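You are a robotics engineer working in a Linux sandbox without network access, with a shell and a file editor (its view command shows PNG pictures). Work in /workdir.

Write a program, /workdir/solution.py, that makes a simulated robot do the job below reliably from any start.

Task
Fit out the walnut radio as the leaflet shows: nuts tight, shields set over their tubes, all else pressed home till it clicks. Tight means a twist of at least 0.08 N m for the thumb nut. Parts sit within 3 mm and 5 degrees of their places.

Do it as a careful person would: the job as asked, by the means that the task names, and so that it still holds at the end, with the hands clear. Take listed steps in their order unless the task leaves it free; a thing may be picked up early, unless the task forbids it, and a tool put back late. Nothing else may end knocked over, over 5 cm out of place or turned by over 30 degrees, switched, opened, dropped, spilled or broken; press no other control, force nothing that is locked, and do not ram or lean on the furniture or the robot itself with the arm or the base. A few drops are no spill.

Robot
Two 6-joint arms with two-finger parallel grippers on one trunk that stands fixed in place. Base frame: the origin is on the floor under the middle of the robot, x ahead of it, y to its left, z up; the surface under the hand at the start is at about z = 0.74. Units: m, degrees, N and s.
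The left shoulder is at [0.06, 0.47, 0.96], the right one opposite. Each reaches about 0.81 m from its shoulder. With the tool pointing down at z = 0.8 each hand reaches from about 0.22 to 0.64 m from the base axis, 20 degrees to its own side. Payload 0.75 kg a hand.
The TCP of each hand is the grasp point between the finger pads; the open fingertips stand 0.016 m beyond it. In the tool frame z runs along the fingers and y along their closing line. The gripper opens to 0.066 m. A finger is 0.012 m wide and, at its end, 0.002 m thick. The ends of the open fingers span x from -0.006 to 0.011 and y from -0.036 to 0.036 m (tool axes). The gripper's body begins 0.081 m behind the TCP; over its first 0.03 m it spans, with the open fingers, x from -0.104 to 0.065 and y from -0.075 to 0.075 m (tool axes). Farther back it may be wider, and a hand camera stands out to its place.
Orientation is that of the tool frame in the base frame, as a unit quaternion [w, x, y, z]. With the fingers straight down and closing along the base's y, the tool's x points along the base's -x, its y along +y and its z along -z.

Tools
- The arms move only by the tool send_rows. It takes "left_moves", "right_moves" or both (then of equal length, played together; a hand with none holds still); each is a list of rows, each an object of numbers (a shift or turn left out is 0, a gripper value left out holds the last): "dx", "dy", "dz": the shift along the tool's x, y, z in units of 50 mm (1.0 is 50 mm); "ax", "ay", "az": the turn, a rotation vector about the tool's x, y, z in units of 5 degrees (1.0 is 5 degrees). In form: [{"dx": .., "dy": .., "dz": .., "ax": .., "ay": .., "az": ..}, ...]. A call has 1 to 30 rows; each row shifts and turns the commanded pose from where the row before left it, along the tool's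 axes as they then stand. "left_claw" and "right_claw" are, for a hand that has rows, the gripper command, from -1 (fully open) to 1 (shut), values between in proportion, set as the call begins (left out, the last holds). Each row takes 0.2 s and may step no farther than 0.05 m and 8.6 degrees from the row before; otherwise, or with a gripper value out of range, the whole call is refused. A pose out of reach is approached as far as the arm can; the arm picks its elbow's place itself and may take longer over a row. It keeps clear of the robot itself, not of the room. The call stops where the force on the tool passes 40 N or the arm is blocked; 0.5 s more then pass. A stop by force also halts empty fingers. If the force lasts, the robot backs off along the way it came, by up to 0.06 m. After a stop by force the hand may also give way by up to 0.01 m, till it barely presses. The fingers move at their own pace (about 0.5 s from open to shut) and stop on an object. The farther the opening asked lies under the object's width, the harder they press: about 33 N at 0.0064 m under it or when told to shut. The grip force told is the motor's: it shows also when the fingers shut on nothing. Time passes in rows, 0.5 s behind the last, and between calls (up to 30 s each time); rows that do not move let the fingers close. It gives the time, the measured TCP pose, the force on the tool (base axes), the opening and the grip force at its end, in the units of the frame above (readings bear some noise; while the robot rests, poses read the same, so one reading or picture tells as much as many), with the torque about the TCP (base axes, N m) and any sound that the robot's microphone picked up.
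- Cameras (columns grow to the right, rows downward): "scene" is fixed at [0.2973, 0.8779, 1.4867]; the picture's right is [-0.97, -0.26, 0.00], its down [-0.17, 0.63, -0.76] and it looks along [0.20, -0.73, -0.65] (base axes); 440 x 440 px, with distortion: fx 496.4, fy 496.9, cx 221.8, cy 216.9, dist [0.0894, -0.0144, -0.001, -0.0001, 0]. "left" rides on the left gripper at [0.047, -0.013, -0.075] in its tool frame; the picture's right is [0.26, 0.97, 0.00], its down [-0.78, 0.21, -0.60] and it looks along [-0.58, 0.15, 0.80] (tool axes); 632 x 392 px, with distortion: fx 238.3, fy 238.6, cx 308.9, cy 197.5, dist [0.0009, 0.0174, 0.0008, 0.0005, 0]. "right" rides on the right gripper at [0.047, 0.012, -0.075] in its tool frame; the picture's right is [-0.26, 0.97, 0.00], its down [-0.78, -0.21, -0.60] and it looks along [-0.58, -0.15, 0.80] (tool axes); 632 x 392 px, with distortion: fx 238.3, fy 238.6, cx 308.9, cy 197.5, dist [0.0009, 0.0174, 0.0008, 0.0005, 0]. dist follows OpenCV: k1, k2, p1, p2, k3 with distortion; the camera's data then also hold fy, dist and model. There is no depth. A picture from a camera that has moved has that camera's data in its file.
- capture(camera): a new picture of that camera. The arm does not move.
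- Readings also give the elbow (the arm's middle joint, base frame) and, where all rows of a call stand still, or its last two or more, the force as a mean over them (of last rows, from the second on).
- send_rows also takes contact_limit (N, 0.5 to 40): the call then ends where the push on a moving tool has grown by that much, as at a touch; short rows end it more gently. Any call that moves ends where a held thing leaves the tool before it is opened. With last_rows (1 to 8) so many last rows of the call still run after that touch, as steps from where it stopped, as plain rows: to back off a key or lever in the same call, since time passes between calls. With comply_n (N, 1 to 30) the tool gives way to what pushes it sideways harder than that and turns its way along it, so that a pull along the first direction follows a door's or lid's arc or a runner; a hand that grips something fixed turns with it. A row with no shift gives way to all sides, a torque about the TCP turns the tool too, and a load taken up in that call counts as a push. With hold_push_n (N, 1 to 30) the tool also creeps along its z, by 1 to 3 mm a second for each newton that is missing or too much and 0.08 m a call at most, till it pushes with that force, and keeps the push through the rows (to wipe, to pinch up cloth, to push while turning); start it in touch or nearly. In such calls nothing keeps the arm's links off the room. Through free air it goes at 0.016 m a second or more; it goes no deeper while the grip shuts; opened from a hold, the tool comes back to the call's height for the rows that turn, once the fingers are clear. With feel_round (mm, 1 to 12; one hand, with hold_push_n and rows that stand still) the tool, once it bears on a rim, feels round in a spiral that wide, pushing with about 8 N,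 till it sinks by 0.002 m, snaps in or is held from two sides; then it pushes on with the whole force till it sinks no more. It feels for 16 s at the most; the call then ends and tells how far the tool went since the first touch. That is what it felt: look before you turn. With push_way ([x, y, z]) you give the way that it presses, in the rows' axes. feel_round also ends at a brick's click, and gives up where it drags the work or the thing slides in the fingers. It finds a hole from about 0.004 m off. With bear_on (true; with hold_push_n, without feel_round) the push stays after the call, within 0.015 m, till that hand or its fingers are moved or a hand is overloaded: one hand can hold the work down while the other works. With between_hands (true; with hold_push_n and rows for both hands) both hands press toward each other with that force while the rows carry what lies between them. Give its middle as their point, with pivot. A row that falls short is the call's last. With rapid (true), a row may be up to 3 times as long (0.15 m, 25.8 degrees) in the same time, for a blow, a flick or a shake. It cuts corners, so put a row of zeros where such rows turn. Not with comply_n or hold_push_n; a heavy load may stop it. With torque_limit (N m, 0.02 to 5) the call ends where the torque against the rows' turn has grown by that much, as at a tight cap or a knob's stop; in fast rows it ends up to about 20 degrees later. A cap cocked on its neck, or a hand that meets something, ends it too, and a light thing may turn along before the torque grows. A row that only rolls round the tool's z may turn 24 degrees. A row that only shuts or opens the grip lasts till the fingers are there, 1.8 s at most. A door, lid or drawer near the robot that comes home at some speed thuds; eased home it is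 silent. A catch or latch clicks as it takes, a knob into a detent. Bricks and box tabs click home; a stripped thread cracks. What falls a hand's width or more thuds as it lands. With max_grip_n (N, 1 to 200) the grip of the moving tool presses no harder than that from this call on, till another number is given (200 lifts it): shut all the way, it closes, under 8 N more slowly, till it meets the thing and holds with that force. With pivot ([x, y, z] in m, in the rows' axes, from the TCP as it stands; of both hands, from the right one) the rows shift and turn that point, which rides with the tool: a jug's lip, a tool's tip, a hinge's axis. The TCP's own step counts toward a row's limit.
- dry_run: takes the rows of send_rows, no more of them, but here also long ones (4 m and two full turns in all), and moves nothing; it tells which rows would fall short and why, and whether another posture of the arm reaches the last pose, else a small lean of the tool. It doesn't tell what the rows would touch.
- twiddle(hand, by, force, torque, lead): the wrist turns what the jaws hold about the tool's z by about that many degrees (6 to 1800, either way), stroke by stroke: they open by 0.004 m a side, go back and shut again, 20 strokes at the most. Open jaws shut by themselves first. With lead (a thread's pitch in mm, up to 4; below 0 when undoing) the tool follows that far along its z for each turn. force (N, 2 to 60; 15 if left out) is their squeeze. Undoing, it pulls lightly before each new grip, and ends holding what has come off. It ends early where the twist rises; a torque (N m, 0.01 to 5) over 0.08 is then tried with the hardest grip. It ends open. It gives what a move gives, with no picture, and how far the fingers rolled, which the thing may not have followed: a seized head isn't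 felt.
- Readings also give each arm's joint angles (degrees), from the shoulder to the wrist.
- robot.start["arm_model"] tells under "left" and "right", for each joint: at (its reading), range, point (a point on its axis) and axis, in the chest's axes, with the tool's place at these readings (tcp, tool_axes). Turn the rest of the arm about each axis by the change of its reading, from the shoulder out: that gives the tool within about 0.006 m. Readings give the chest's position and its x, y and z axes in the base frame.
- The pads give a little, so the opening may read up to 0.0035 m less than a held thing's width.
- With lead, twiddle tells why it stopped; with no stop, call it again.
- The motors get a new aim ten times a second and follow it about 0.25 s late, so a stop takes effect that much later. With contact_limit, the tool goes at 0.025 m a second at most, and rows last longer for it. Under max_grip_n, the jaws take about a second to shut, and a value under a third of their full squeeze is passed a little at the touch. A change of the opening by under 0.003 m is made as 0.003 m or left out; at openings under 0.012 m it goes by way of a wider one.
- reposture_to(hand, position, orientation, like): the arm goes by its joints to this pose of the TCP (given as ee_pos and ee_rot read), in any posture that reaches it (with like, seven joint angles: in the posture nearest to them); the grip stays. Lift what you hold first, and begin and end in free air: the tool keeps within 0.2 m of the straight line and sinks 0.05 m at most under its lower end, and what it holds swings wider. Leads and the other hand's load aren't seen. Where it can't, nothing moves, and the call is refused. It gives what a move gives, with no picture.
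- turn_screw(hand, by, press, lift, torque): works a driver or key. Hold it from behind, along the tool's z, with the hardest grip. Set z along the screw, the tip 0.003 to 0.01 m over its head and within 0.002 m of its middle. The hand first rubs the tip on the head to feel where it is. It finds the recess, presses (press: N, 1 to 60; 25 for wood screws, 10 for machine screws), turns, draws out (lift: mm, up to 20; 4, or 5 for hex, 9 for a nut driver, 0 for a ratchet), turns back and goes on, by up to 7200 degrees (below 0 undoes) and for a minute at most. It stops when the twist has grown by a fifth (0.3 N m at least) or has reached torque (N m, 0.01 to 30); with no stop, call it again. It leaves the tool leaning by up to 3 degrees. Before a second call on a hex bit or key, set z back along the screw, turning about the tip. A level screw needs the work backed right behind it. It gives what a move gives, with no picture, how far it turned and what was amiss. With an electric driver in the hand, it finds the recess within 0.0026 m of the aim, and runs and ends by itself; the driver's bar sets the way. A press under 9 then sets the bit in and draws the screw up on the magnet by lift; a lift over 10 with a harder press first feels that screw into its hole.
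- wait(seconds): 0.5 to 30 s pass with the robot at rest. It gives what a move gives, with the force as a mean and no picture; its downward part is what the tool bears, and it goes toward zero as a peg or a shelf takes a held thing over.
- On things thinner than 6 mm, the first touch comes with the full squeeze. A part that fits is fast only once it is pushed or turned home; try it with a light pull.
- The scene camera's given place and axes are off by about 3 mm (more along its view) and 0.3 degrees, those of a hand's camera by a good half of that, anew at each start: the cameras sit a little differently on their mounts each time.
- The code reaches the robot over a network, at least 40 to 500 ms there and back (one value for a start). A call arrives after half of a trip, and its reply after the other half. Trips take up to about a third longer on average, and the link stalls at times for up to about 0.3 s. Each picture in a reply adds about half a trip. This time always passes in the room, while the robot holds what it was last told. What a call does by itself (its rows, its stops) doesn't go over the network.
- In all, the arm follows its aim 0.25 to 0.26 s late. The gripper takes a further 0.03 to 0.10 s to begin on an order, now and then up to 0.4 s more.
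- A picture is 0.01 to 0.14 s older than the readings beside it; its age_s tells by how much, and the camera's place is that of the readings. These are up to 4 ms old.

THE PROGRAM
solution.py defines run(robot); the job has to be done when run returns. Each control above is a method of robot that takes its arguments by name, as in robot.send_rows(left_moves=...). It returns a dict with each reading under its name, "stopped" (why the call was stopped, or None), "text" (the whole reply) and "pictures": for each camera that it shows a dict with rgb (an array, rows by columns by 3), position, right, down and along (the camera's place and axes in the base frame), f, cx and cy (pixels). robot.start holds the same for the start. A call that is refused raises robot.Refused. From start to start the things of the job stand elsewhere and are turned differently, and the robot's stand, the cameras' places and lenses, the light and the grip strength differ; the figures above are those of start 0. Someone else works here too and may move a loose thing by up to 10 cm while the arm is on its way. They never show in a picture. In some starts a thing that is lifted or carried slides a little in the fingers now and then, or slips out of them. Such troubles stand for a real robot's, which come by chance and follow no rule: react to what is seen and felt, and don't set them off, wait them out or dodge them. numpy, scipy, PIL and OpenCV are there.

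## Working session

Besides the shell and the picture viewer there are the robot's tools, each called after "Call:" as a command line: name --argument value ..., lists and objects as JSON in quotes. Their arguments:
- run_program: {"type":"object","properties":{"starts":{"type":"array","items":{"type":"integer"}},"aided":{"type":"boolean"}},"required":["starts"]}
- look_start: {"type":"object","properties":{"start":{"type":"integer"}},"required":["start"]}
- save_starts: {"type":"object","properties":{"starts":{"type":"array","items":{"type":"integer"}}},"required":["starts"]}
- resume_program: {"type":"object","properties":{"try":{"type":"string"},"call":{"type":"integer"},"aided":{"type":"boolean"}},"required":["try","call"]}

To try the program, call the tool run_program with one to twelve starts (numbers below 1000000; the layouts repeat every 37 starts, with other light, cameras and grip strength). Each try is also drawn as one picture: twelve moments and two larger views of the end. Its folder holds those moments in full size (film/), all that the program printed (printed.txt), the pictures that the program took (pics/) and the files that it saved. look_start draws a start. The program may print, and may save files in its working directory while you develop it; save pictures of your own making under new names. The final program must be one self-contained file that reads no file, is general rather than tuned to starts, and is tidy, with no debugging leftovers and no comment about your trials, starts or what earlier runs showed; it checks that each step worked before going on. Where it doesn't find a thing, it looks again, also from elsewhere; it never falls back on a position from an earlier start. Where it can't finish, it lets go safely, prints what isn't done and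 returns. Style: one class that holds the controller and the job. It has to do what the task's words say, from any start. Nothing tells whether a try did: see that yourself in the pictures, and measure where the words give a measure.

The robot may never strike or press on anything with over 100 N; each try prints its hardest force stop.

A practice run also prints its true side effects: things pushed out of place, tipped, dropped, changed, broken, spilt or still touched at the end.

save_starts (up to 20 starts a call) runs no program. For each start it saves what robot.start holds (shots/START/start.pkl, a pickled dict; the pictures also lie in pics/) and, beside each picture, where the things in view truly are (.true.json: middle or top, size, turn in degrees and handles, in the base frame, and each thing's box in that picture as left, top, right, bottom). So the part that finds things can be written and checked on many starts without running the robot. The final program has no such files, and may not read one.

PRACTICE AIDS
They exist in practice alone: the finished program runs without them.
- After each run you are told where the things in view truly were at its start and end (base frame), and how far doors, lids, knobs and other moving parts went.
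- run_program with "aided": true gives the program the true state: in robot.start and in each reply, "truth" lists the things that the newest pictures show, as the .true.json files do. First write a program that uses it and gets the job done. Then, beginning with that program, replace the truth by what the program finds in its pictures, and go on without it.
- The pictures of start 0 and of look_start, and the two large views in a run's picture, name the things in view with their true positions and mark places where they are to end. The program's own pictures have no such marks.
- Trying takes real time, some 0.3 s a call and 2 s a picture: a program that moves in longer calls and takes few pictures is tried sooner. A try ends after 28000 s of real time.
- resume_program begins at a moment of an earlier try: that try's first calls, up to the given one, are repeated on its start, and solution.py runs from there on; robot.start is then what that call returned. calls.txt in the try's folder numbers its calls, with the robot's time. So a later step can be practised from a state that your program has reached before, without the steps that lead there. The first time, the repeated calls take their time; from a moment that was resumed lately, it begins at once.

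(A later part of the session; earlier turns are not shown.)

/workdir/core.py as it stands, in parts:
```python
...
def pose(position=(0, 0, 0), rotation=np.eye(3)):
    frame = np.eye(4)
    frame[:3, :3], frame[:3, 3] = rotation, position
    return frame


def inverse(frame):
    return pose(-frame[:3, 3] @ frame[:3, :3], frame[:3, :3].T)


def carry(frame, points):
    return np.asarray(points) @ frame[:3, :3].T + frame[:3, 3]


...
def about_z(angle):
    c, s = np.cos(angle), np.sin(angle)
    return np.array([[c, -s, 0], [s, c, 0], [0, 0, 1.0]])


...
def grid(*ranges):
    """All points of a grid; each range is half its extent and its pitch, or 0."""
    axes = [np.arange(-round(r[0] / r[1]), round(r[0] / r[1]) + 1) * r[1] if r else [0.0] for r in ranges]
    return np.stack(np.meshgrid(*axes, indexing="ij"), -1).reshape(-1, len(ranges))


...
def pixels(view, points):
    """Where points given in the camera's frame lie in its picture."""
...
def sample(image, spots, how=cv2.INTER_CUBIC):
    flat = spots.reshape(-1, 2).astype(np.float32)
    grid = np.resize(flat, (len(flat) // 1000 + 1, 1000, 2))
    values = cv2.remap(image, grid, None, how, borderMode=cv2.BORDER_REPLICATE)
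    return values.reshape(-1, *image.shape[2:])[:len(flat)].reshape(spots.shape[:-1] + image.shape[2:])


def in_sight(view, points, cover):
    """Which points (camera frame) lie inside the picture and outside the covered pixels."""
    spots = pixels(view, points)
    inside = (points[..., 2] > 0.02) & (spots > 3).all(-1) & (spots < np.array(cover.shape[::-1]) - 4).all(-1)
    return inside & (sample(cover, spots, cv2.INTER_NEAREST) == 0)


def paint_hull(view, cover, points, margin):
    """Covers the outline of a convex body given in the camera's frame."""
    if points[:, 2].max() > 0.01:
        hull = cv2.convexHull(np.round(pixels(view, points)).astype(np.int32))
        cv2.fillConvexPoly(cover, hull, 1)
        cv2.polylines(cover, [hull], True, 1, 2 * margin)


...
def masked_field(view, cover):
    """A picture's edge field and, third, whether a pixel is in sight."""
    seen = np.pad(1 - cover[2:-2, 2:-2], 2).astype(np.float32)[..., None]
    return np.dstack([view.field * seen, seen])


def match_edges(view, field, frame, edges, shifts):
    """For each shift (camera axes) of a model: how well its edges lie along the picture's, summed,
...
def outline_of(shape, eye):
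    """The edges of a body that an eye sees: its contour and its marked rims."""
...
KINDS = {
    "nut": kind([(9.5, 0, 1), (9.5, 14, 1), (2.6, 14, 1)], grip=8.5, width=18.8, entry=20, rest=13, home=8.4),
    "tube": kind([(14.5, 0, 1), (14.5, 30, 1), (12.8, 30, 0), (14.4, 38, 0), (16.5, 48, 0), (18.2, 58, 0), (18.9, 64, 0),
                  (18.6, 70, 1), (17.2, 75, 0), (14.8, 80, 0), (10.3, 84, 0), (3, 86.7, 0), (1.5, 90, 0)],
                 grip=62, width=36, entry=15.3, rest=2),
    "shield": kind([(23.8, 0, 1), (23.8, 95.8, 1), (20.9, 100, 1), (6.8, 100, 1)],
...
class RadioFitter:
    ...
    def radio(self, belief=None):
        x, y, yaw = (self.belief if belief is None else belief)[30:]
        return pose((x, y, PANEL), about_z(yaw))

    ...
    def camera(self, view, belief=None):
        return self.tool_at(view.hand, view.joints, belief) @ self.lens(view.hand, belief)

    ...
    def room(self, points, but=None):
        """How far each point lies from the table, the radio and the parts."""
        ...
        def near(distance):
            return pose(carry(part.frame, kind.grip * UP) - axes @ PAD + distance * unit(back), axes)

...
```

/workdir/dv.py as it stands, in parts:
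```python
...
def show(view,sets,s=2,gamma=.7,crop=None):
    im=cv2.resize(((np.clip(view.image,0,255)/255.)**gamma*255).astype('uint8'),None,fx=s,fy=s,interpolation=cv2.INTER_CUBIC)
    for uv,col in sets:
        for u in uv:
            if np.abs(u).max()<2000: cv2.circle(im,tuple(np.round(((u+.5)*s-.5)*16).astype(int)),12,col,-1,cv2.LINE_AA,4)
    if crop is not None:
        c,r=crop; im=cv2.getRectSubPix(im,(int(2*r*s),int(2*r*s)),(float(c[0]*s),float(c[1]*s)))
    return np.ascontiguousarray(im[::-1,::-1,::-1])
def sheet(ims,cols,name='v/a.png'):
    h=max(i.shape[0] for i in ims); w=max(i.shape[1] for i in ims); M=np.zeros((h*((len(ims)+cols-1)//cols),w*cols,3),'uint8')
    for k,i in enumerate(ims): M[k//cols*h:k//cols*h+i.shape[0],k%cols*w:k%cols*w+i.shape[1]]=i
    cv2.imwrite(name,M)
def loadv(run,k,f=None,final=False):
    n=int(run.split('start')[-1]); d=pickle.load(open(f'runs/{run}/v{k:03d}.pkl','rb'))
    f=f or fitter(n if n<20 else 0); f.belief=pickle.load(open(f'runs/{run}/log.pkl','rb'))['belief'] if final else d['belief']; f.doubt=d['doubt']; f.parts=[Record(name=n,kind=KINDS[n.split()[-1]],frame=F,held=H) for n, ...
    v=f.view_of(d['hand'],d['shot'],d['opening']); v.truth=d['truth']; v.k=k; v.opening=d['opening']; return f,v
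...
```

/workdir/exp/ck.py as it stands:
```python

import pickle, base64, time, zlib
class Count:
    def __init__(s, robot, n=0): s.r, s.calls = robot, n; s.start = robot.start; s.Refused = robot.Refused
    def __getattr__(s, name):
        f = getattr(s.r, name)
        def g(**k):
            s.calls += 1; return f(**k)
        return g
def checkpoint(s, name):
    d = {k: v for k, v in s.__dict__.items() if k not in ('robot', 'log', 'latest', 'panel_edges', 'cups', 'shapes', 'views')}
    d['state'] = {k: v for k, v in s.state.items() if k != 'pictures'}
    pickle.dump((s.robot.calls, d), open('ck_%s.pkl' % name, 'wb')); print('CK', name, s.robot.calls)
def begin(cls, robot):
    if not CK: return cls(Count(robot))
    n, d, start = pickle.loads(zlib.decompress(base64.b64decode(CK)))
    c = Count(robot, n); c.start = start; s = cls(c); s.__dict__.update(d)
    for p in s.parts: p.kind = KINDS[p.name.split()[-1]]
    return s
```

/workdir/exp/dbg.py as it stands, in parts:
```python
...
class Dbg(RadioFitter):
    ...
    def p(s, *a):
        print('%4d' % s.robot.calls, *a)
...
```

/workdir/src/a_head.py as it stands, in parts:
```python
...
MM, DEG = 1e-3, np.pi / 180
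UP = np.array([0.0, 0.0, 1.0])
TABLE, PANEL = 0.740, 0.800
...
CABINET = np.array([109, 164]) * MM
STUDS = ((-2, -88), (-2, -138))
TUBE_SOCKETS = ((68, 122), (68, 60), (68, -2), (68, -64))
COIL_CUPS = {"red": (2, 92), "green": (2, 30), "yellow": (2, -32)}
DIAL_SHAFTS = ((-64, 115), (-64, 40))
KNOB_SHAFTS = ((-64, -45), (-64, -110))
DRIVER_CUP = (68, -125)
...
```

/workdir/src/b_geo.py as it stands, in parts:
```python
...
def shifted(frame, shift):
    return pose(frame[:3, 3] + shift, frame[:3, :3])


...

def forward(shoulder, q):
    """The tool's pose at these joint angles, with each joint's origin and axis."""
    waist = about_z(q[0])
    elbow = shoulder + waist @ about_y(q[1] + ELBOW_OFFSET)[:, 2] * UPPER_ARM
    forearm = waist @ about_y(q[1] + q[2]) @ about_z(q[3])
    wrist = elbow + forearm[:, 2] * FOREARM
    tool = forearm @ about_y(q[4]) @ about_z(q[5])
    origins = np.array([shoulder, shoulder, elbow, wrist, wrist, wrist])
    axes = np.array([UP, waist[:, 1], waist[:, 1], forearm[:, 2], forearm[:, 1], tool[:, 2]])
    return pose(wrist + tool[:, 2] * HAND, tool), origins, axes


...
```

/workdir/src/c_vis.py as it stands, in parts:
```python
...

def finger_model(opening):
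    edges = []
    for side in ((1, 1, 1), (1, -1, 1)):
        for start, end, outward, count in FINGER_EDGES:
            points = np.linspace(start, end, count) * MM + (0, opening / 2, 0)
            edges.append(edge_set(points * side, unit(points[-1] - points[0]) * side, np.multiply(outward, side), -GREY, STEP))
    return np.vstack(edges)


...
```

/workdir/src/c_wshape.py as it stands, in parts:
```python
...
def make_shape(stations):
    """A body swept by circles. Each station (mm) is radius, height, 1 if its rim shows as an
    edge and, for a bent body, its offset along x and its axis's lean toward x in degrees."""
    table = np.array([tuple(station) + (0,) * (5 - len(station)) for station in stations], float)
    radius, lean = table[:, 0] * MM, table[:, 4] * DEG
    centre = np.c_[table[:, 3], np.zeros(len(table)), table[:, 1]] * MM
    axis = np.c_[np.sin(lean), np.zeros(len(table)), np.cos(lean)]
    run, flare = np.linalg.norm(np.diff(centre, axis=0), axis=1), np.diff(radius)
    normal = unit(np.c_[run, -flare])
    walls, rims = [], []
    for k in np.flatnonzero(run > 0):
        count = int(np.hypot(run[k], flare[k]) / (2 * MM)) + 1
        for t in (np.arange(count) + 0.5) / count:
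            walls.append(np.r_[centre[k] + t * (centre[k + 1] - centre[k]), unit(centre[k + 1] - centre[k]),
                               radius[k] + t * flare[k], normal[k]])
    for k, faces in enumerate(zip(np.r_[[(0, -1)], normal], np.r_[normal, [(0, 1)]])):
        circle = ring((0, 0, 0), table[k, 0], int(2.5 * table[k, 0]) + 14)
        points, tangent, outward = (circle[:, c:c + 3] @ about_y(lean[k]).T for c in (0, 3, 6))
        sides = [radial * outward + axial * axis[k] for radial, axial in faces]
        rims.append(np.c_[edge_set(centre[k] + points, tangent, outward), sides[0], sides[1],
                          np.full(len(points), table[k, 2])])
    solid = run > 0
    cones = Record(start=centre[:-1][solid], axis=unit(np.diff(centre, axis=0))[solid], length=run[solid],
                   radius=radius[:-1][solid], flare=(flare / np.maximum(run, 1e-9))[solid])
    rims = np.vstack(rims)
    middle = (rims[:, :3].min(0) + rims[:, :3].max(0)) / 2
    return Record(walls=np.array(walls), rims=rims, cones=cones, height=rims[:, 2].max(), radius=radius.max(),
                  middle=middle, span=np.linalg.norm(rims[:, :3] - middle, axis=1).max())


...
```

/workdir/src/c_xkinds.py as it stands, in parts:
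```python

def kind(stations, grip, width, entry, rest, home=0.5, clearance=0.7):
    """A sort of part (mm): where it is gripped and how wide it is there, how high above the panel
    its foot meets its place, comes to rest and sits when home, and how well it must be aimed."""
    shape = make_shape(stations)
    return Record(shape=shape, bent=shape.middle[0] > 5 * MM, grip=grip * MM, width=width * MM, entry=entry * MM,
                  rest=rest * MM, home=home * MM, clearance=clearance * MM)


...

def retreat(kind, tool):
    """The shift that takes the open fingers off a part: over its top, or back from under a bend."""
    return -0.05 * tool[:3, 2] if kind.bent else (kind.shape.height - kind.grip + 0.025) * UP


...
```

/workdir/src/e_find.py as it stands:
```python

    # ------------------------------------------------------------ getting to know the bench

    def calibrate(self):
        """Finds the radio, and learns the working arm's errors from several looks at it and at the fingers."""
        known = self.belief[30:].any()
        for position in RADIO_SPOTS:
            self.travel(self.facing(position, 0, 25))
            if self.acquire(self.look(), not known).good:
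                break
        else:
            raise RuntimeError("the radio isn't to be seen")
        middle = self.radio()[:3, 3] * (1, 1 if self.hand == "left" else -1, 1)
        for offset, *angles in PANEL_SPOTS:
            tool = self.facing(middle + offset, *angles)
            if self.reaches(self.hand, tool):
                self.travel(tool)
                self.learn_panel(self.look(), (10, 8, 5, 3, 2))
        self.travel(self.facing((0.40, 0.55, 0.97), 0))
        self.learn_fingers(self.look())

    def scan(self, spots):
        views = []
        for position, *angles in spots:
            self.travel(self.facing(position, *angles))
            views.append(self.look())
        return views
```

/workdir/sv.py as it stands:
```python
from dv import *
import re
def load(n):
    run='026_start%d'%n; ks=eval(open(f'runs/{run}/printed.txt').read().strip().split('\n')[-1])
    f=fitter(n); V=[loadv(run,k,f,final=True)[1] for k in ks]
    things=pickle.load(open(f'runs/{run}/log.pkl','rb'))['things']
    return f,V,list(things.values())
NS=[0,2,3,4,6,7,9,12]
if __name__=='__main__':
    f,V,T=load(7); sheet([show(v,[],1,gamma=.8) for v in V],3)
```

View /workdir/v/a.png

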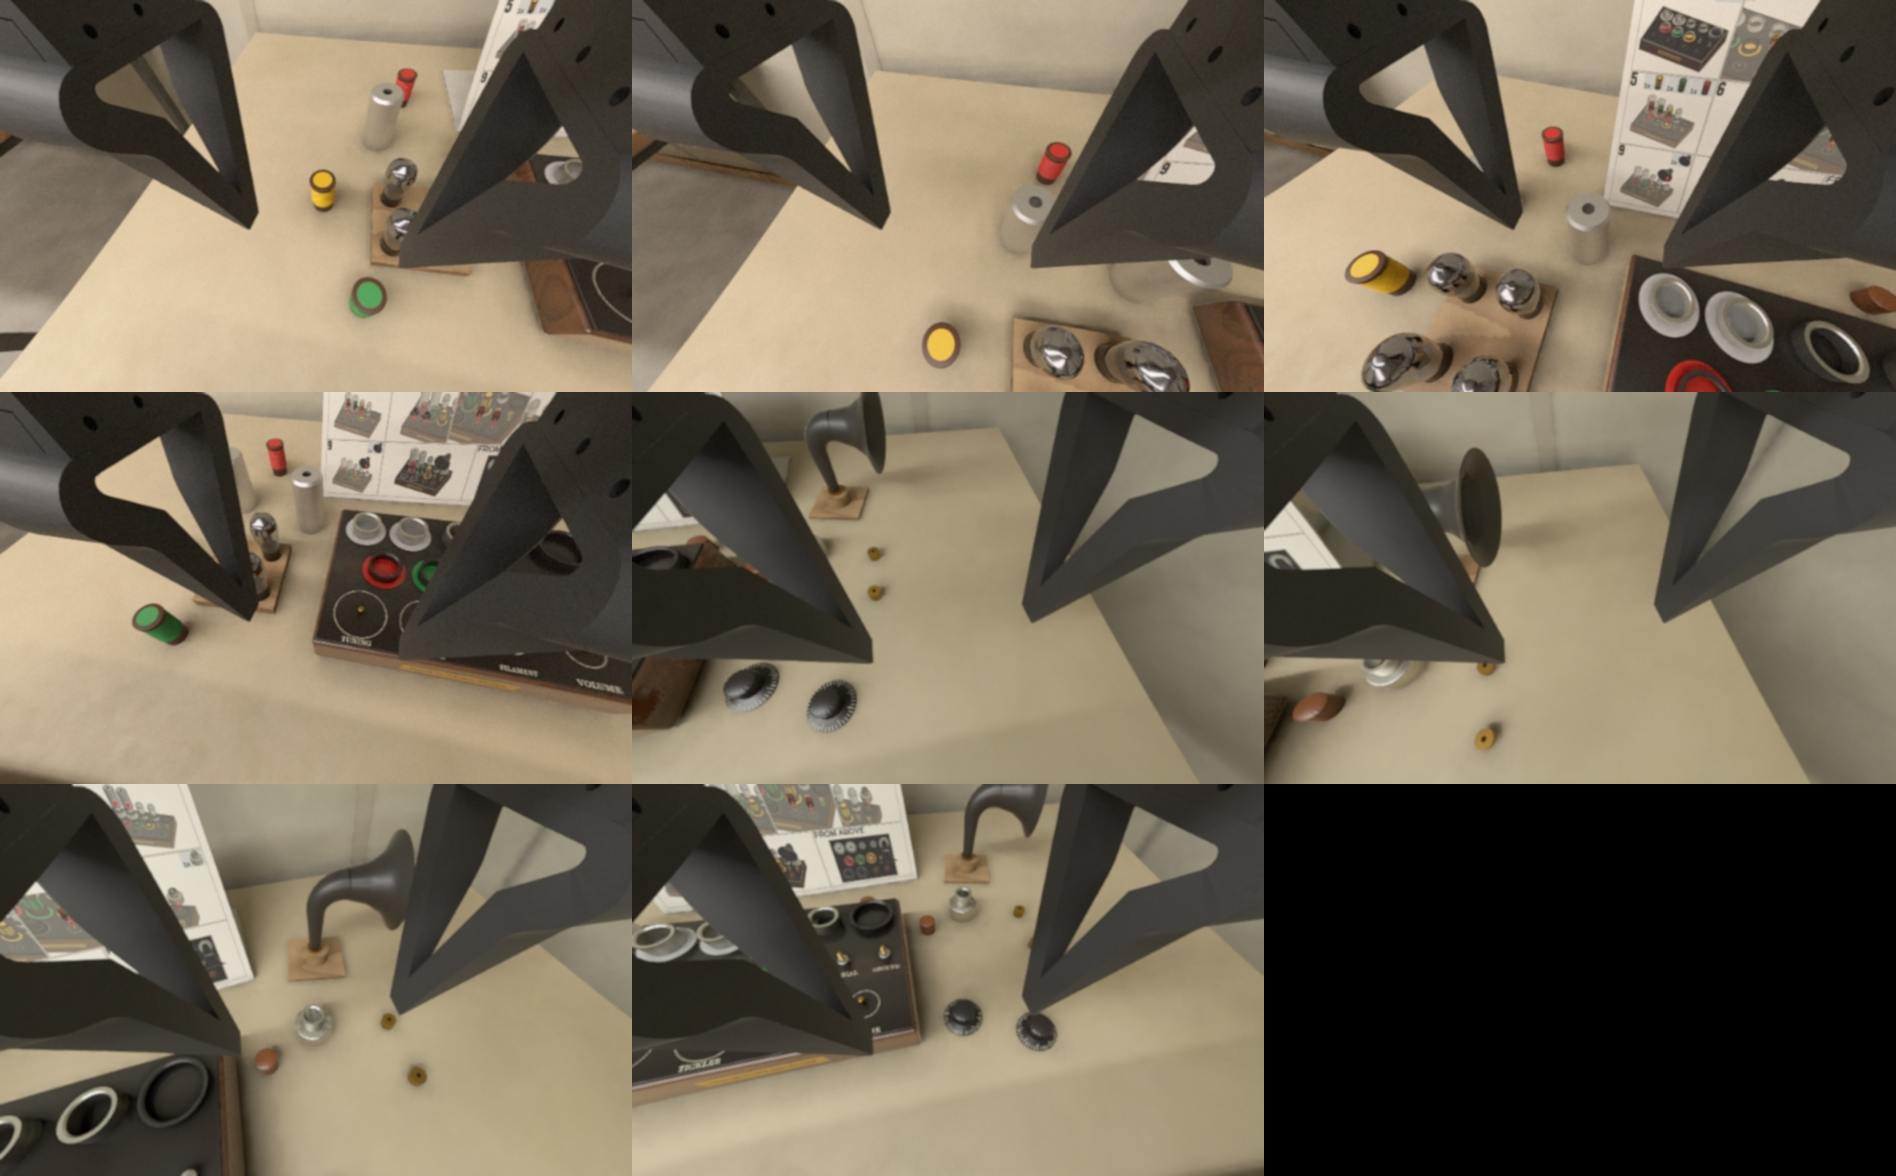

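```bash
cd /workdir; cat > det1.py <<'E'
from sv import *
import sys
def score_map(f,views,kind,foot,yaw=0.):
    tiles=grid((.24,.06),(.54,.06),0)+(.53,.03,0); inner=(np.stack(np.meshgrid(np.arange(20),np.arange(20),[0],indexing='ij'),-1).reshape(-1,3)-(9.5,9.5,0))*.003
    S=np.zeros((9*20,19*20)); W=S.copy()
    for v in views:
        C=f.camera(v); Ci=inverse(C); s=np.zeros((len(tiles),400),np.float32); w=s.copy()
        for k,t in enumerate(tiles):
            F=pose(t+foot*UP,about_z(yaw)); mid=carry(Ci@F,kind.shape.middle); px=pixels(v,mid)
            if np.linalg.norm(mid)>.6 or mid[2]<.05 or (np.abs(px-v.centre)>v.centre+40).any(): continue
            E=outline_of(kind.shape,carry(inverse(F),C[:3,3])); E=E[::max(1,len(E)//60)]
            a,b=match_edges(v,v.masked,Ci@F,E,inner@C[:3,:3]); s[k]=a/(b+.2*len(E)); w[k]=b/len(E)*min(1,.35/np.linalg.norm(mid))**2
        s,w=(m.reshape(9,19,20,20).transpose(0,2,1,3).reshape(S.shape) for m in (s,w))
        S+=cv2.dilate(s,np.ones((3,3)))*w; W+=w
    X,Y=np.meshgrid(.53-.27+(np.arange(180)+.5)*.003,.03-.57+(np.arange(380)+.5)*.003,indexing='ij')
    return cv2.GaussianBlur(S/(W+.5),(0,0),.7),W,X,Y
def prep(f,V):
    for v in V:
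        cov=v.fingers.copy(); box=np.array([(x*CABINET[0],y*CABINET[1],z) for x in(-1,1) for y in(-1,1) for z in (0,-.06)])
        paint_hull(v,cov,carry(inverse(f.camera(v))@f.radio(),box),2); v.masked=masked_field(v,cov)
if __name__=='__main__':
  for n in eval(sys.argv[1]):
    f,V,T=load(n); prep(f,V); print('START',n)
    for name,kind in KINDS.items():
        t=time.time(); best=None
        for yaw in (np.arange(-150,-29,30) if kind.bent else [0]):
            S,W,X,Y=score_map(f,V,kind,TABLE+(.006 if name in('tube','horn') else 0),yaw*DEG); best=S if best is None else np.maximum(S,best)
        S=best; out=[]
        for k in range(7):
            i=np.unravel_index(S.argmax(),S.shape); p=np.array([X[i],Y[i]]); near=min(T,key=lambda x:np.linalg.norm(x['centre'][:2]-p)); d=np.linalg.norm(near['centre'][:2]-p)
            out.append('%.2f/%.1f %s'%(S[i],W[i],'%s%.0f'%(near['name'].split()[-1][:4],d*1e3) if d<.04 else '(%.2f,%.2f)'%tuple(p))); S[np.hypot(X-p[0],Y-p[1])<.035]=-1
        print(' %-6s %.1fs'%(name,time.time()-t),' | '.join(out))
E
python3 det1.py "[7,0,3]"
```

```text
START 7
 nut    2.0s 0.46/2.9 nut11 | 0.44/2.7 nut11 | 0.24/2.4 knob8 | 0.23/1.3 tube21 | 0.23/2.8 coil16 | 0.20/1.9 dial10 | 0.20/1.8 coil18
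 tube   2.7s 0.38/2.7 tube11 | 0.37/3.0 tube13 | 0.34/2.0 coil9 | 0.32/3.0 coil10 | 0.28/1.4 tube11 | 0.25/2.5 coil2 | 0.24/0.8 (0.50,-0.13)
 shield 2.2s 0.30/2.2 shie13 | 0.29/1.4 shie12 | 0.17/1.2 (0.76,-0.14) | 0.17/2.4 tube11 | 0.17/3.0 coil22 | 0.16/0.4 (0.42,-0.12) | 0.16/0.4 (0.48,-0.12)
 coil   2.7s 0.57/2.9 coil13 | 0.55/1.9 coil11 | 0.46/2.0 coil14 | 0.24/3.0 tube13 | 0.23/2.7 tube11 | 0.21/1.8 tube15 | 0.19/1.4 (0.73,-0.15)
 dial   2.6s 0.42/1.8 dial11 | 0.37/1.8 dial10 | 0.28/1.8 coil17 | 0.25/2.9 coil13 | 0.24/2.0 driv23 | 0.20/2.4 knob9 | 0.19/1.4 tube11
 knob   2.6s 0.48/2.4 knob11 | 0.42/2.9 coil13 | 0.40/1.8 coil17 | 0.35/2.9 nut12 | 0.31/0.6 knob13 | 0.27/2.7 nut9 | 0.26/1.9 dial13
 driver 2.7s 0.30/2.1 driv13 | 0.28/1.9 coil17 | 0.27/2.8 coil19 | 0.23/1.9 dial7 | 0.20/1.7 dial10 | 0.16/2.9 tube16 | 0.15/2.7 tube14
 horn   25.0s 0.32/2.0 (0.73,-0.27) | 0.17/1.6 (0.77,-0.28) | 0.16/1.4 tube23 | 0.16/1.3 coil14 | 0.15/1.6 (0.68,0.26) | 0.14/2.3 coil2 | 0.14/2.0 (0.70,-0.27)
START 0
 nut    2.6s 0.44/2.9 nut5 | 0.40/2.9 nut5 | 0.24/2.8 knob10 | 0.23/2.7 coil11 | 0.22/2.0 dial5 | 0.21/1.6 coil11 | 0.21/0.8 tube10
 tube   3.2s 0.36/3.0 tube3 | 0.32/1.7 coil15 | 0.30/1.6 tube4 | 0.29/1.7 tube3 | 0.29/2.9 coil6 | 0.28/2.1 coil4 | 0.19/1.5 (0.74,-0.15)
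 shield 2.6s 0.37/1.8 shie4 | 0.34/2.1 shie6 | 0.16/1.5 tube16 | 0.14/1.2 (0.77,-0.14) | 0.14/2.3 tube33 | 0.14/1.5 tube14 | 0.14/2.3 (0.73,-0.32)
 coil   2.7s 0.56/2.8 coil5 | 0.52/1.6 coil4 | 0.51/2.2 coil4 | 0.25/1.7 tube3 | 0.24/3.0 tube3 | 0.20/2.3 tube6 | 0.16/2.2 (0.61,-0.20)
 dial   1.6s 0.32/1.7 dial4 | 0.31/1.6 coil16 | 0.30/2.0 dial3 | 0.26/2.7 coil5 | 0.26/2.0 coil16 | 0.25/1.9 (0.62,-0.20) | 0.22/2.5 knob4
 knob   1.6s 0.51/2.8 knob5 | 0.46/2.6 knob4 | 0.40/2.7 coil5 | 0.36/1.6 coil20 | 0.33/2.4 coil4 | 0.31/2.9 nut3 | 0.28/2.0 dial3
 driver 1.7s 0.34/2.1 (0.61,-0.20) | 0.32/1.6 coil14 | 0.27/2.8 coil8 | 0.26/2.2 coil11 | 0.21/1.4 dial12 | 0.18/2.9 tube3 | 0.17/2.2 tube15
 horn   17.5s 0.29/2.2 (0.70,-0.29) | 0.17/2.1 (0.74,-0.30) | 0.16/2.4 coil9 | 0.15/1.7 (0.73,0.26) | 0.15/2.4 tube9 | 0.15/2.0 coil13 | 0.14/1.7 coil19
START 3
 nut    1.5s 0.47/2.8 nut4 | 0.39/1.8 nut4 | 0.22/2.5 knob8 | 0.22/1.4 knob9 | 0.21/2.7 coil9 | 0.19/1.9 tube22 | 0.18/1.9 driv11
 tube   2.1s 0.34/1.8 tube4 | 0.33/3.0 coil5 | 0.30/1.6 tube6 | 0.27/1.5 tube5 | 0.26/1.9 coil8 | 0.25/0.9 tube6 | 0.20/2.5 coil9
 shield 1.6s 0.29/3.0 shie4 | 0.27/1.8 shie8 | 0.18/0.8 tube11 | 0.17/1.1 tube12 | 0.17/3.0 coil7 | 0.15/1.2 (0.78,-0.16) | 0.15/0.3 (0.49,-0.11)
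 coil   2.0s 0.58/3.0 coil6 | 0.44/2.6 coil6 | 0.44/1.9 coil3 | 0.24/1.8 tube12 | 0.24/1.9 tube1 | 0.21/1.7 tube11 | 0.19/1.4 tube18
 dial   2.6s 0.37/2.1 dial4 | 0.31/2.0 dial2 | 0.27/2.9 coil3 | 0.27/2.0 coil8 | 0.23/2.3 knob5 | 0.23/1.6 driv16 | 0.21/1.6 knob2
 knob   2.6s 0.45/2.9 coil3 | 0.44/1.6 knob2 | 0.43/2.5 knob5 | 0.31/2.8 nut3 | 0.30/1.9 nut3 | 0.29/2.1 coil8 | 0.28/2.0 tube8
 driver 2.8s 0.29/1.6 driv5 | 0.29/2.8 coil10 | 0.28/2.0 coil6 | 0.21/1.8 coil20 | 0.18/1.7 tube5 | 0.17/1.3 knob15 | 0.16/1.9 dial4
 horn   24.4s 0.26/2.2 (0.69,-0.29) | 0.18/1.2 (0.69,0.22) | 0.18/2.1 (0.72,-0.31) | 0.18/1.8 coil11 | 0.15/2.5 coil8 | 0.15/1.1 tube10 | 0.14/0.6 (0.73,-0.08)
```

```bash
cd /workdir; cat > det2.py <<'E'
from det1 import *
import collections
def table_colour(f,v):
    P=carry(inverse(f.camera(v)),grid((.2,.02),(.5,.02),0)+(.5,.05,TABLE)); P=P[(np.linalg.norm(P,axis=1)<.5)]
    ok=sample(v.masked[...,2],pixels(v,P),cv2.INTER_NEAREST)>0; ok&=in_sight(v,P,v.fingers)
    return np.median(sample(v.image,pixels(v,P[ok])),0)
def tint(f,V,kind,F):
    out=[]
    for v in V:
        P=carry(inverse(f.camera(v))@F,kind.inner); ok=in_sight(v,P,v.fingers)
        if np.linalg.norm(P[0])<.5: out.append(np.log((sample(v.image,pixels(v,P[ok]))+5)/(v.table+5)) if ok.any() else np.zeros((0,3)))
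    return np.median(np.vstack(out),0)
for k in KINDS.values():
    r=k.shape.rims[:,:3]; c=k.shape.cones; mid=c.start+c.axis*c.length[:,None]/2
    w=k.shape.walls; k.inner=np.vstack([w[:,:3]+.5*w[:,6:7]*np.array(d) for d in ((1,0,0),(-1,0,0),(0,1,0),(0,-1,0))])
if __name__=='__main__':
  R=collections.defaultdict(list)
  for n in NS:
    f,V,T=load(n); prep(f,V)
    for v in V: v.table=table_colour(f,v)
    off=f.radio()[:2,3]-[x for x in T if 'walnut' in x['name']][0]['centre'][:2]; print(n,off*1e3,V[1].table,V[5].table,sorted(set(x['name'] for x in T)) if n==0 else '')
    for x in T:
        k=x['name'].split()[-1]
        if k in KINDS and k!='horn':
            F=pose((*(x['centre'][:2]+off),x['foot_top_z'][0])); t=tint(f,V,KINDS[k],F); R[x['name']].append(np.r_[t.mean(),t[0]-t[1],t[2]-t[1]])
  for k,r in R.items(): r=np.array(r); print(k,len(r),np.median(r,0).round(2),r.std(0).round(2),r.min(0).round(2),r.max(0).round(2))
E
python3 det2.py
```

```text
0 [-1.1326  3.606 ] [169.4813 145.2656 103.3916] [159.816  138.8681  99.5188] ['green coil', 'radio tube', 'red coil', 'small knob', 'thumb nut', 'tube shield', 'tuning dial', 'walnut radio', 'yellow coil']
2 [-0.192  -6.4703] [171.2837 152.4244 117.5293] [168.635  151.1861 114.0602] 
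3 [-3.0191  3.3877] [142.3819 124.666   87.8684] [148.3896 127.7579  89.9616] 
4 [1.8388 4.8512] [188.5242 148.7085 102.6327] [148.4313 123.5177  88.276 ] 
6 [-0.8186 -0.5888] [204.8126 176.4363 137.8615] [211.461  177.4829 136.9612] 
7 [ 8.5899 -1.3205] [168.4339 145.3071 109.4307] [164.5105 148.992  114.125 ] 
9 [-4.9334  0.2585] [154.3976 135.6915 107.2992] [161.7708 138.8956 108.65  ] 
12 [-5.348   0.2141] [147.2122 111.4937  76.168 ] [160.4657 135.314   97.7969] 
tube shield 16 [-0.22 -0.01  0.04] [0.05 0.01 0.02] [-0.33 -0.05  0.01] [-0.14  0.    0.08]
thumb nut 16 [-0.88  0.22 -0.67] [0.08 0.02 0.06] [-1.    0.18 -0.77] [-0.76  0.25 -0.54]
radio tube 32 [nan nan nan] [nan nan nan] [nan nan nan] [nan nan nan]
red coil 8 [-0.73  1.01  0.07] [0.07 0.05 0.02] [-0.9   0.91  0.04] [-0.69  1.08  0.09]
green coil 8 [-0.79 -0.55 -0.3 ] [0.12 0.09 0.08] [-1.02 -0.64 -0.39] [-0.71 -0.33 -0.16]
yellow coil 8 [-0.37  0.16 -1.07] [0.05 0.01 0.13] [-0.43  0.14 -1.16] [-0.28  0.18 -0.8 ]
tuning dial 16 [-1.23 -0.01  0.15] [0.12 0.01 0.03] [-1.41 -0.04  0.1 ] [-1.    0.01  0.21]
small knob 16 [-0.73  0.42 -0.26] [0.12 0.04 0.02] [-1.19  0.29 -0.3 ] [-0.66  0.46 -0.21]
horn driver 6 [-0.24 -0.02  0.09] [0.06 0.02 0.01] [-0.37 -0.05  0.06] [-0.2  -0.01  0.1 ]
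numpy/_core/fromnumeric.py:3860: RuntimeWarning: Mean of empty slice.
  return _methods._mean(a, axis=axis, dtype=dtype,
numpy/_core/_methods.py:136: RuntimeWarning: invalid value encountered in divide
  ret = um.true_divide(
```

```bash
cd /workdir; python3 - <<'E'
import re
p='src/c_xkinds.py'; t=open(p).read()
i=t.index('def kind('); j=t.index('def retreat')
new='''def kind(stations, tint, grip, width, entry, rest, home=0.5, clearance=0.7, stand=0):
    """A sort of part (mm): where it is gripped and how wide it is there, how high above the panel
    its foot meets its place, comes to rest and sits when home, how well it must be aimed and how
    high above the table it is laid out. Its tint is as tints_of gives it."""
    shape = make_shape(stations)
    return Record(shape=shape, bent=shape.middle[0] > 5 * MM, tint=np.array(tint), grip=grip * MM, width=width * MM,
                  entry=entry * MM, rest=rest * MM, home=home * MM, clearance=clearance * MM, stand=stand * MM)


def coil(tint):
    return kind([(15.7, 0, 1), (15.7, 17.9, 0), (16.7, 17.9, 1), (16.7, 54.5, 1), (15.7, 54.5, 0), (15.7, 57.3, 0),
                 (17.5, 57.3, 1), (17.5, 60.9, 0), (16.5, 62, 0), (12.2, 62, 1)], tint, grip=44, width=33.4, entry=10.8, rest=2)


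HORN_BEND = [(12.4 + 6 * t, 87.5 + 38.2 * np.sin(t * np.pi / 2), 0, 38.2 * (1 - np.cos(t * np.pi / 2)), 90 * t)
             for t in np.linspace(0, 1, 9)]
HORN_BELL = [(18.4 + 38.5 * (0.25 * t + 0.75 * t ** 3.27), 125.7, t == 1, 38.2 + 62.8 * t, 90)
             for t in np.linspace(0, 1, 8)[1:]]
KINDS = {
    "nut": kind([(9.5, 0, 1), (9.5, 14, 1), (2.6, 14, 1)], (-0.9, 0.22, -0.67),
                grip=8.5, width=18.8, entry=20, rest=13, home=8.4),
    "tube": kind([(14.5, 0, 1), (14.5, 30, 1), (12.8, 30, 0), (14.4, 38, 0), (16.5, 48, 0), (18.2, 58, 0), (18.9, 64, 0),
                  (18.6, 70, 1), (17.2, 75, 0), (14.8, 80, 0), (10.3, 84, 0), (3, 86.7, 0), (1.5, 90, 0)], (-0.8, 0.03, 0.08),
                 grip=62, width=36, entry=15.3, rest=2, stand=6),
    "shield": kind([(23.8, 0, 1), (23.8, 95.8, 1), (20.9, 100, 1), (6.8, 100, 1)], (-0.2, 0, 0.04),
                   grip=78, width=47.6, entry=90, rest=0, clearance=1.5),
    "red coil": coil((-0.75, 1, 0.07)),
    "green coil": coil((-0.8, -0.55, -0.3)),
    "yellow coil": coil((-0.4, 0.16, -1.05)),
    "dial": kind([(27, 0, 1), (27, 2.1, 0), (15, 9.6, 0), (15, 21.6, 1), (13.5, 23.1, 0), (6, 24, 0)], (-1.2, 0, 0.15),
                 grip=18, width=29, entry=12, rest=2.5, home=1),
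    "knob": kind([(13.1, 0, 1), (13.1, 21.9, 1), (11.5, 23, 0), (6, 24, 0)], (-0.75, 0.42, -0.26),
                 grip=13, width=26, entry=12, rest=2.5, home=1),
    "driver": kind([(23.9, 0, 1), (23.9, 25, 0), (22.5, 26.7, 1), (14.1, 26.7, 0), (14.1, 45.8, 0), (13.8, 46.1, 1),
                    (10.9, 46.1, 1)], (-0.25, 0, 0.09), grip=37, width=27.6, entry=9.1, rest=2),
    "horn": kind([(9, 0, 1), (9, 17.8, 0), (12.2, 17.8, 1), (12.2, 24, 1), (9.2, 24, 1)] + HORN_BEND + HORN_BELL,
                 (-1.1, 0, 0.12), grip=42, width=20.6, entry=46, rest=30.5, home=28.3, stand=6),
}
# The leaflet's steps. Neighbours are fitted in the order that leaves the hand most room.
STEPS = ([("nut", at) for at in STUDS] + [("tube", at) for at in TUBE_SOCKETS[::-1]]
         + [("shield", at) for at in TUBE_SOCKETS[1::-1]]
         + [(colour + " coil", COIL_CUPS[colour]) for colour in ("yellow", "green", "red")]
         + [("dial", at) for at in DIAL_SHAFTS] + [("knob", at) for at in KNOB_SHAFTS]
         + [("driver", DRIVER_CUP), ("horn", DRIVER_CUP)])


'''
open(p,'w').write(t[:i]+new+t[j:])

p='src/c_vis.py'; t=open(p).read()
t=t.replace('''def finger_model(''','''def tints_of(image, reference):
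    """Each pixel's brightness, redness and blueness against a reference colour, as logarithms."""
    red, green, blue = np.moveaxis(np.log((image + 5) / (reference + 5)), 2, 0)
    return np.dstack([(red + green + blue) / 3, red - green, blue - green])


def finger_model(''')
open(p,'w').write(t)

p='src/c_wshape.py'; t=open(p).read()
t=t.replace('''    return Record(walls=np.array(walls), rims=rims,''','''    walls = np.array(walls)
    inside = np.vstack([walls[:, :3] + 0.55 * walls[:, 6:7] * about_z(angle)[0] for angle in np.arange(4) * np.pi / 2])
    return Record(walls=walls, inside=inside[::len(inside) // 17], rims=rims,''')
open(p,'w').write(t)

p='src/e_find.py'; t=open(p).read()
t+='''
    def table_view(self, view):
        """Adds what a search needs to a view: its tints against the table's, and its edges beside the radio."""
        to_camera, cover = inverse(self.camera(view)), view.fingers.copy()
        corners = [(x * CABINET[0], y * CABINET[1], z) for x in (-1, 1) for y in (-1, 1) for z in (0, TABLE - PANEL)]
        paint_hull(view, cover, carry(to_camera @ self.radio(), corners), 2)
        table = carry(to_camera, TABLE_TILES)
        table = table[in_sight(view, table, cover) & (np.linalg.norm(table, axis=1) < 0.5)]
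        view.tints = tints_of(view.image, np.median(sample(view.image, pixels(view, table)), 0))
        view.beside, view.to_camera = masked_field(view, cover), to_camera
        return view

    def search(self, views, kind):
        """Where on the table a part of this kind may stand: a score and a frame for each likely tile."""
        spread = np.r_[0.45, 0.1 + 0.2 * np.abs(kind.tint[1:])]
        likeness = [np.exp(-0.5 * (((view.tints - kind.tint) / spread) ** 2).sum(2)).astype(np.float32) for view in views]
        shifts, found = grid((0.021, 0.003), (0.021, 0.003), 0), []
        for tile in TABLE_TILES:
            near = [(view, like) for view, like in zip(views, likeness)
                    if 0.05 < carry(view.to_camera, tile)[2] and np.linalg.norm(carry(view.to_camera, tile)) < 0.55]
            for yaw in np.arange(0, 360, 30 if kind.bent else 360) * DEG:
                frame, sums = pose(tile + kind.stand * UP, about_z(yaw)), np.zeros((4, len(shifts)))
                for view, like in near:
                    spots = pixels(view, carry(view.to_camera, carry(frame, kind.shape.inside) + shifts[:, None]))
                    seen = sample(view.beside, spots, cv2.INTER_NEAREST)[..., 2]
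                    sums[:2] += (sample(like, spots, cv2.INTER_LINEAR) * seen).mean(1), seen.mean(1)
                colour = sums[0] / (sums[1] + 0.3)
                if colour.max() < 0.25:
                    continue
                for view, _ in near:
                    edges = outline_of(kind.shape, carry(inverse(view.to_camera @ frame), (0, 0, 0)))
                    edges = edges[::max(1, len(edges) // 60)]
                    fitting, seen = match_edges(view, view.beside, view.to_camera @ frame, edges, shifts @ view.to_camera[:3, :3].T)
                    sums[2:] += cv2.dilate(fitting.reshape(15, 15), np.ones((3, 3))).ravel() / len(edges), seen / len(edges)
                score = np.sqrt(colour) * sums[2] / (sums[3] + 0.5)
                found.append((score.max(), shifted(frame, shifts[score.argmax()])))
        return found
'''
open(p,'w').write(t)
p='src/b_geo.py'; t=open(p).read()
t=t.replace('''def forward(''','''TABLE_TILES = grid((0.252, 0.042), (0.546, 0.042), 0) + (0.54, 0.04, TABLE)


def forward(''')
open(p,'w').write(t)
E
sed -i "s/KINDS\[n.split()\[-1\]\]/KINDS[n]/" dv.py; sed -i "s/KINDS\[p.name.split()\[-1\]\]/KINDS[p.name]/" exp/ck.py
./mk.sh; cat > det3.py <<'E'
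from sv import *
import sys
for n in eval(sys.argv[1]):
    f,V,T=load(n); V=[f.table_view(v) for v in V]; print('START',n); off=f.radio()[:2,3]-[x for x in T if 'walnut' in x['name']][0]['centre'][:2]
    for name,kind in KINDS.items():
        t=time.time(); C=sorted(f.search(V,kind),key=lambda c:-c[0]); out=[]; got=[]
        for s,F in C:
            p=F[:2,3]
            if any(np.linalg.norm(p-q)<.035 for q in got) or len(got)>[s[0] for s in STEPS].count(name)+1: continue
            got.append(p); near=min(T,key=lambda x:np.linalg.norm(x['centre'][:2]+off-p)); d=np.linalg.norm(near['centre'][:2]+off-p)
            out.append('%.2f %s'%(s,'%s%.0f'%(near['name'].split()[-1][:4],d*1e3) if d<.04 else '(%.2f,%.2f)'%tuple(p)))
        print(' %-6s %.0fs'%(name[:6],time.time()-t),'|'.join(out))
E
(python3 det3.py "[0,2,3,4]" > o1.txt & python3 det3.py "[6,7,9,12]" > o2.txt; wait); cat o1.txt o2.txt
```

```text
START 0
 nut    1s 0.47 nut6|0.43 nut3
 tube   3s 0.32 tube3|0.27 tube3|0.25 tube5|0.17 tube10|0.14 (0.56,-0.11)|0.14 (0.45,-0.10)
 shield 5s 0.45 shie6|0.40 shie6|0.13 (0.42,0.43)|0.13 (0.61,-0.20)
 red co 1s 0.49 coil1
 green  1s 
 yellow 1s 0.46 coil1
 dial   1s 0.33 dial3|0.30 dial6|0.11 tube21|0.09 tube25
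 knob   1s 0.49 knob8|0.46 knob6|0.11 (0.71,-0.32)|0.06 (0.67,-0.31)
 driver 6s 0.33 (0.61,-0.20)|0.14 (0.49,0.23)|0.14 shie4
 horn   29s 0.27 (0.71,-0.29)|0.13 tube1|0.11 (0.74,-0.28)
START 2
 nut    2s 0.50 nut2|0.40 nut3
 tube   3s 0.28 tube7|0.26 tube9|0.25 tube7|0.23 tube8|0.17 (0.71,-0.12)|0.14 (0.39,-0.13)
 shield 5s 0.43 shie4|0.39 shie4|0.14 (0.72,-0.20)|0.14 (0.79,-0.25)
 red co 1s 0.50 coil5
 green  1s 
 yellow 1s 0.48 coil5|0.04 (0.59,0.36)
 dial   1s 0.41 dial1|0.38 dial4|0.13 tube20|0.13 tube22
 knob   1s 0.49 knob4|0.48 knob5|0.09 (0.73,-0.28)
 driver 5s 0.34 driv6|0.16 tube16|0.15 dial12
 horn   29s 0.34 (0.73,-0.27)|0.13 tube8|0.12 (0.70,-0.13)
START 3
 nut    1s 0.48 nut5|0.48 nut8
 tube   3s 0.28 tube6|0.27 tube5|0.24 tube5|0.21 tube5|0.15 (0.74,-0.13)|0.11 (0.73,-0.31)
 shield 5s 0.32 shie2|0.31 shie6|0.17 coil37|0.13 knob14
 red co 1s 0.33 coil5
 green  1s 
 yellow 1s 0.51 coil2
 dial   1s 0.34 dial5|0.32 dial7|0.13 (0.76,-0.12)|0.11 (0.41,0.29)
 knob   1s 0.48 knob9|0.40 knob9|0.10 (0.70,-0.32)|0.04 (0.53,-0.12)
 driver 5s 0.31 driv4|0.12 shie13|0.12 (0.68,0.40)
 horn   30s 0.25 (0.69,-0.29)|0.12 (0.54,-0.12)|0.11 tube3
START 4
 nut    2s 0.44 nut6|0.41 nut3|0.09 (0.79,-0.23)
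 tube   4s 0.29 tube1|0.28 tube5|0.27 tube4|0.22 tube8|0.16 (0.69,0.04)|0.13 (0.69,-0.04)
 shield 5s 0.42 shie2|0.37 shie3|0.13 (0.48,-0.16)|0.13 (0.59,0.33)
 red co 1s 0.48 coil5
 green  1s 
 yellow 1s 0.40 coil6
 dial   1s 0.34 dial7|0.29 dial4|0.17 tube19|0.14 (0.76,0.10)
 knob   1s 0.42 knob7|0.40 knob8
 driver 6s 0.31 driv4|0.16 tube18|0.16 (0.45,0.24)
 horn   33s 0.23 (0.77,-0.23)|0.12 (0.49,-0.10)|0.12 tube5
START 6
 nut    2s 0.48 nut0|0.43 nut6|0.10 coil10|0.08 (0.67,-0.34)
 tube   3s 0.30 tube6|0.28 tube5|0.21 tube6|0.15 (0.68,-0.00)|0.14 tube7|0.14 (0.54,-0.11)
 shield 5s 0.34 shie1|0.32 shie1|0.14 (0.48,0.22)|0.13 (0.75,-0.47)
 red co 1s 0.45 coil9
 green  1s 
 yellow 1s 0.37 coil1
 dial   1s 0.34 dial5|0.32 dial3|0.14 (0.69,-0.00)|0.12 (0.73,0.13)
 knob   1s 0.51 knob5|0.43 knob5|0.11 horn18|0.06 (0.63,-0.33)
 driver 5s 0.31 driv1|0.17 (0.47,0.23)|0.13 (0.71,0.22)
 horn   34s 0.27 (0.65,-0.33)|0.14 (0.70,-0.43)|0.13 (0.56,-0.04)
START 7
 nut    2s 0.51 nut4|0.43 nut5
 tube   3s 0.34 tube7|0.31 tube4|0.22 tube5|0.20 tube4|0.16 (0.79,-0.28)|0.16 (0.72,-0.11)
 shield 5s 0.35 shie4|0.33 shie4|0.15 coil39|0.13 driv11
 red co 1s 0.42 coil7|0.08 coil29|0.06 (0.79,0.35)
 green  1s 0.31 coil4
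 yellow 1s 0.46 coil4
 dial   1s 0.45 dial5|0.40 dial7|0.11 tube17|0.08 tube20
 knob   1s 0.47 knob5|0.41 knob7|0.10 (0.74,-0.30)|0.09 knob39
 driver 6s 0.32 driv7|0.14 tube17|0.14 (0.73,0.18)
 horn   25s 0.27 (0.73,-0.27)|0.15 (0.76,-0.28)|0.12 tube7
START 9
 nut    1s 0.51 nut1|0.38 nut3
 tube   4s 0.33 tube8|0.29 tube4|0.26 tube7|0.16 (0.68,0.11)|0.15 (0.50,-0.12)|0.14 (0.45,-0.11)
 shield 5s 0.37 shie4|0.32 shie1|0.16 (0.53,0.32)|0.13 (0.77,0.43)
 red co 1s 0.48 coil10
 green  1s 
 yellow 1s 0.39 coil5
 dial   1s 0.31 dial2|0.31 dial4|0.16 (0.77,0.20)|0.15 (0.73,0.10)
 knob   1s 0.45 knob4|0.39 knob3|0.08 horn13
 driver 6s 0.33 driv7|0.13 (0.46,0.24)|0.13 (0.73,0.33)
 horn   33s 0.37 (0.73,-0.21)|0.11 (0.69,0.12)|0.11 tube8
START 12
 nut    1s 0.46 nut4|0.44 nut4|0.12 (0.75,-0.22)
 tube   3s 0.29 tube3|0.26 tube6|0.25 tube2|0.21 tube4|0.15 (0.56,-0.11)|0.15 (0.72,0.00)
 shield 5s 0.38 shie4|0.34 shie2|0.15 (0.41,0.42)|0.14 (0.45,0.23)
 red co 1s 0.49 coil7
 green  1s 
 yellow 1s 0.45 coil3
 dial   1s 0.37 dial6|0.27 dial3|0.16 tube22|0.14 (0.80,0.14)
 knob   1s 0.47 knob8|0.43 knob8|0.05 (0.71,-0.24)|0.04 nut10
 driver 6s 0.30 (0.61,-0.17)|0.16 tube20|0.13 (0.46,0.23)
 horn   34s 0.31 (0.74,-0.23)|0.12 (0.66,0.03)|0.11 (0.68,-0.02)
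```

```bash
cd /workdir; cat > det4.py <<'E'
from sv import *
for n in (0,3,9):
    f,V,T=load(n); V=[f.table_view(v) for v in V]; off=f.radio()[:2,3]-[x for x in T if 'walnut' in x['name']][0]['centre'][:2]
    for x in T:
        if x['name'] in('green coil',) or (x['name']=='radio tube' and n==9):
            k=KINDS[x['name'].replace('radio ','')]; F=pose((*(x['centre'][:2]+off),x['foot_top_z'][0])); A=[]
            for v in V[:4]:
                P=carry(v.to_camera@F,k.shape.inside); ok=in_sight(v,P,v.fingers)
                if ok.any(): A.append(sample(v.tints,pixels(v,P[ok])))
            print(n,x['name'],np.round(x['centre'],2),[len(a) for a in A],np.percentile(np.vstack(A),[20,50,80],axis=0).T.round(2).tolist() if A else '')
f,V,T=load(9); sheet([show(v,[],.8,gamma=.8) for v in V[:4]]+[show(loadv('026_start9',k,f,True)[1],[],.8,gamma=.8) for k in range(1,8)],4)
E
python3 det4.py
```

```text
0 green coil [0.42 0.47 0.77] [19, 16, 19] [[-1.44, -1.01, -0.58], [-0.88, -0.74, -0.11], [-0.54, -0.41, -0.27]]
3 green coil [0.41 0.4  0.77] [19, 8, 13] [[-0.96, -0.71, -0.57], [-0.87, -0.68, -0.06], [-0.42, -0.36, -0.18]]
9 radio tube [0.42 0.38 0.79] [18, 16] [[-0.93, -0.63, -0.41], [-0.05, 0.01, 0.09], [-0.03, 0.06, 0.16]]
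9 radio tube [0.49 0.36 0.79] [18, 18, 18] [[-1.16, -0.88, -0.39], [-0.05, 0.01, 0.08], [-0.03, 0.06, 0.18]]
9 radio tube [0.41 0.31 0.79] [] 
9 radio tube [0.48 0.3  0.79] [2, 18, 6] [[-1.39, -0.96, -0.61], [-0.02, 0.05, 0.17], [-0.1, -0.01, 0.11]]
9 green coil [0.37 0.47 0.77] [19, 19] [[-1.24, -0.78, -0.43], [-0.88, -0.76, 0.06], [-0.48, -0.35, -0.16]]
```

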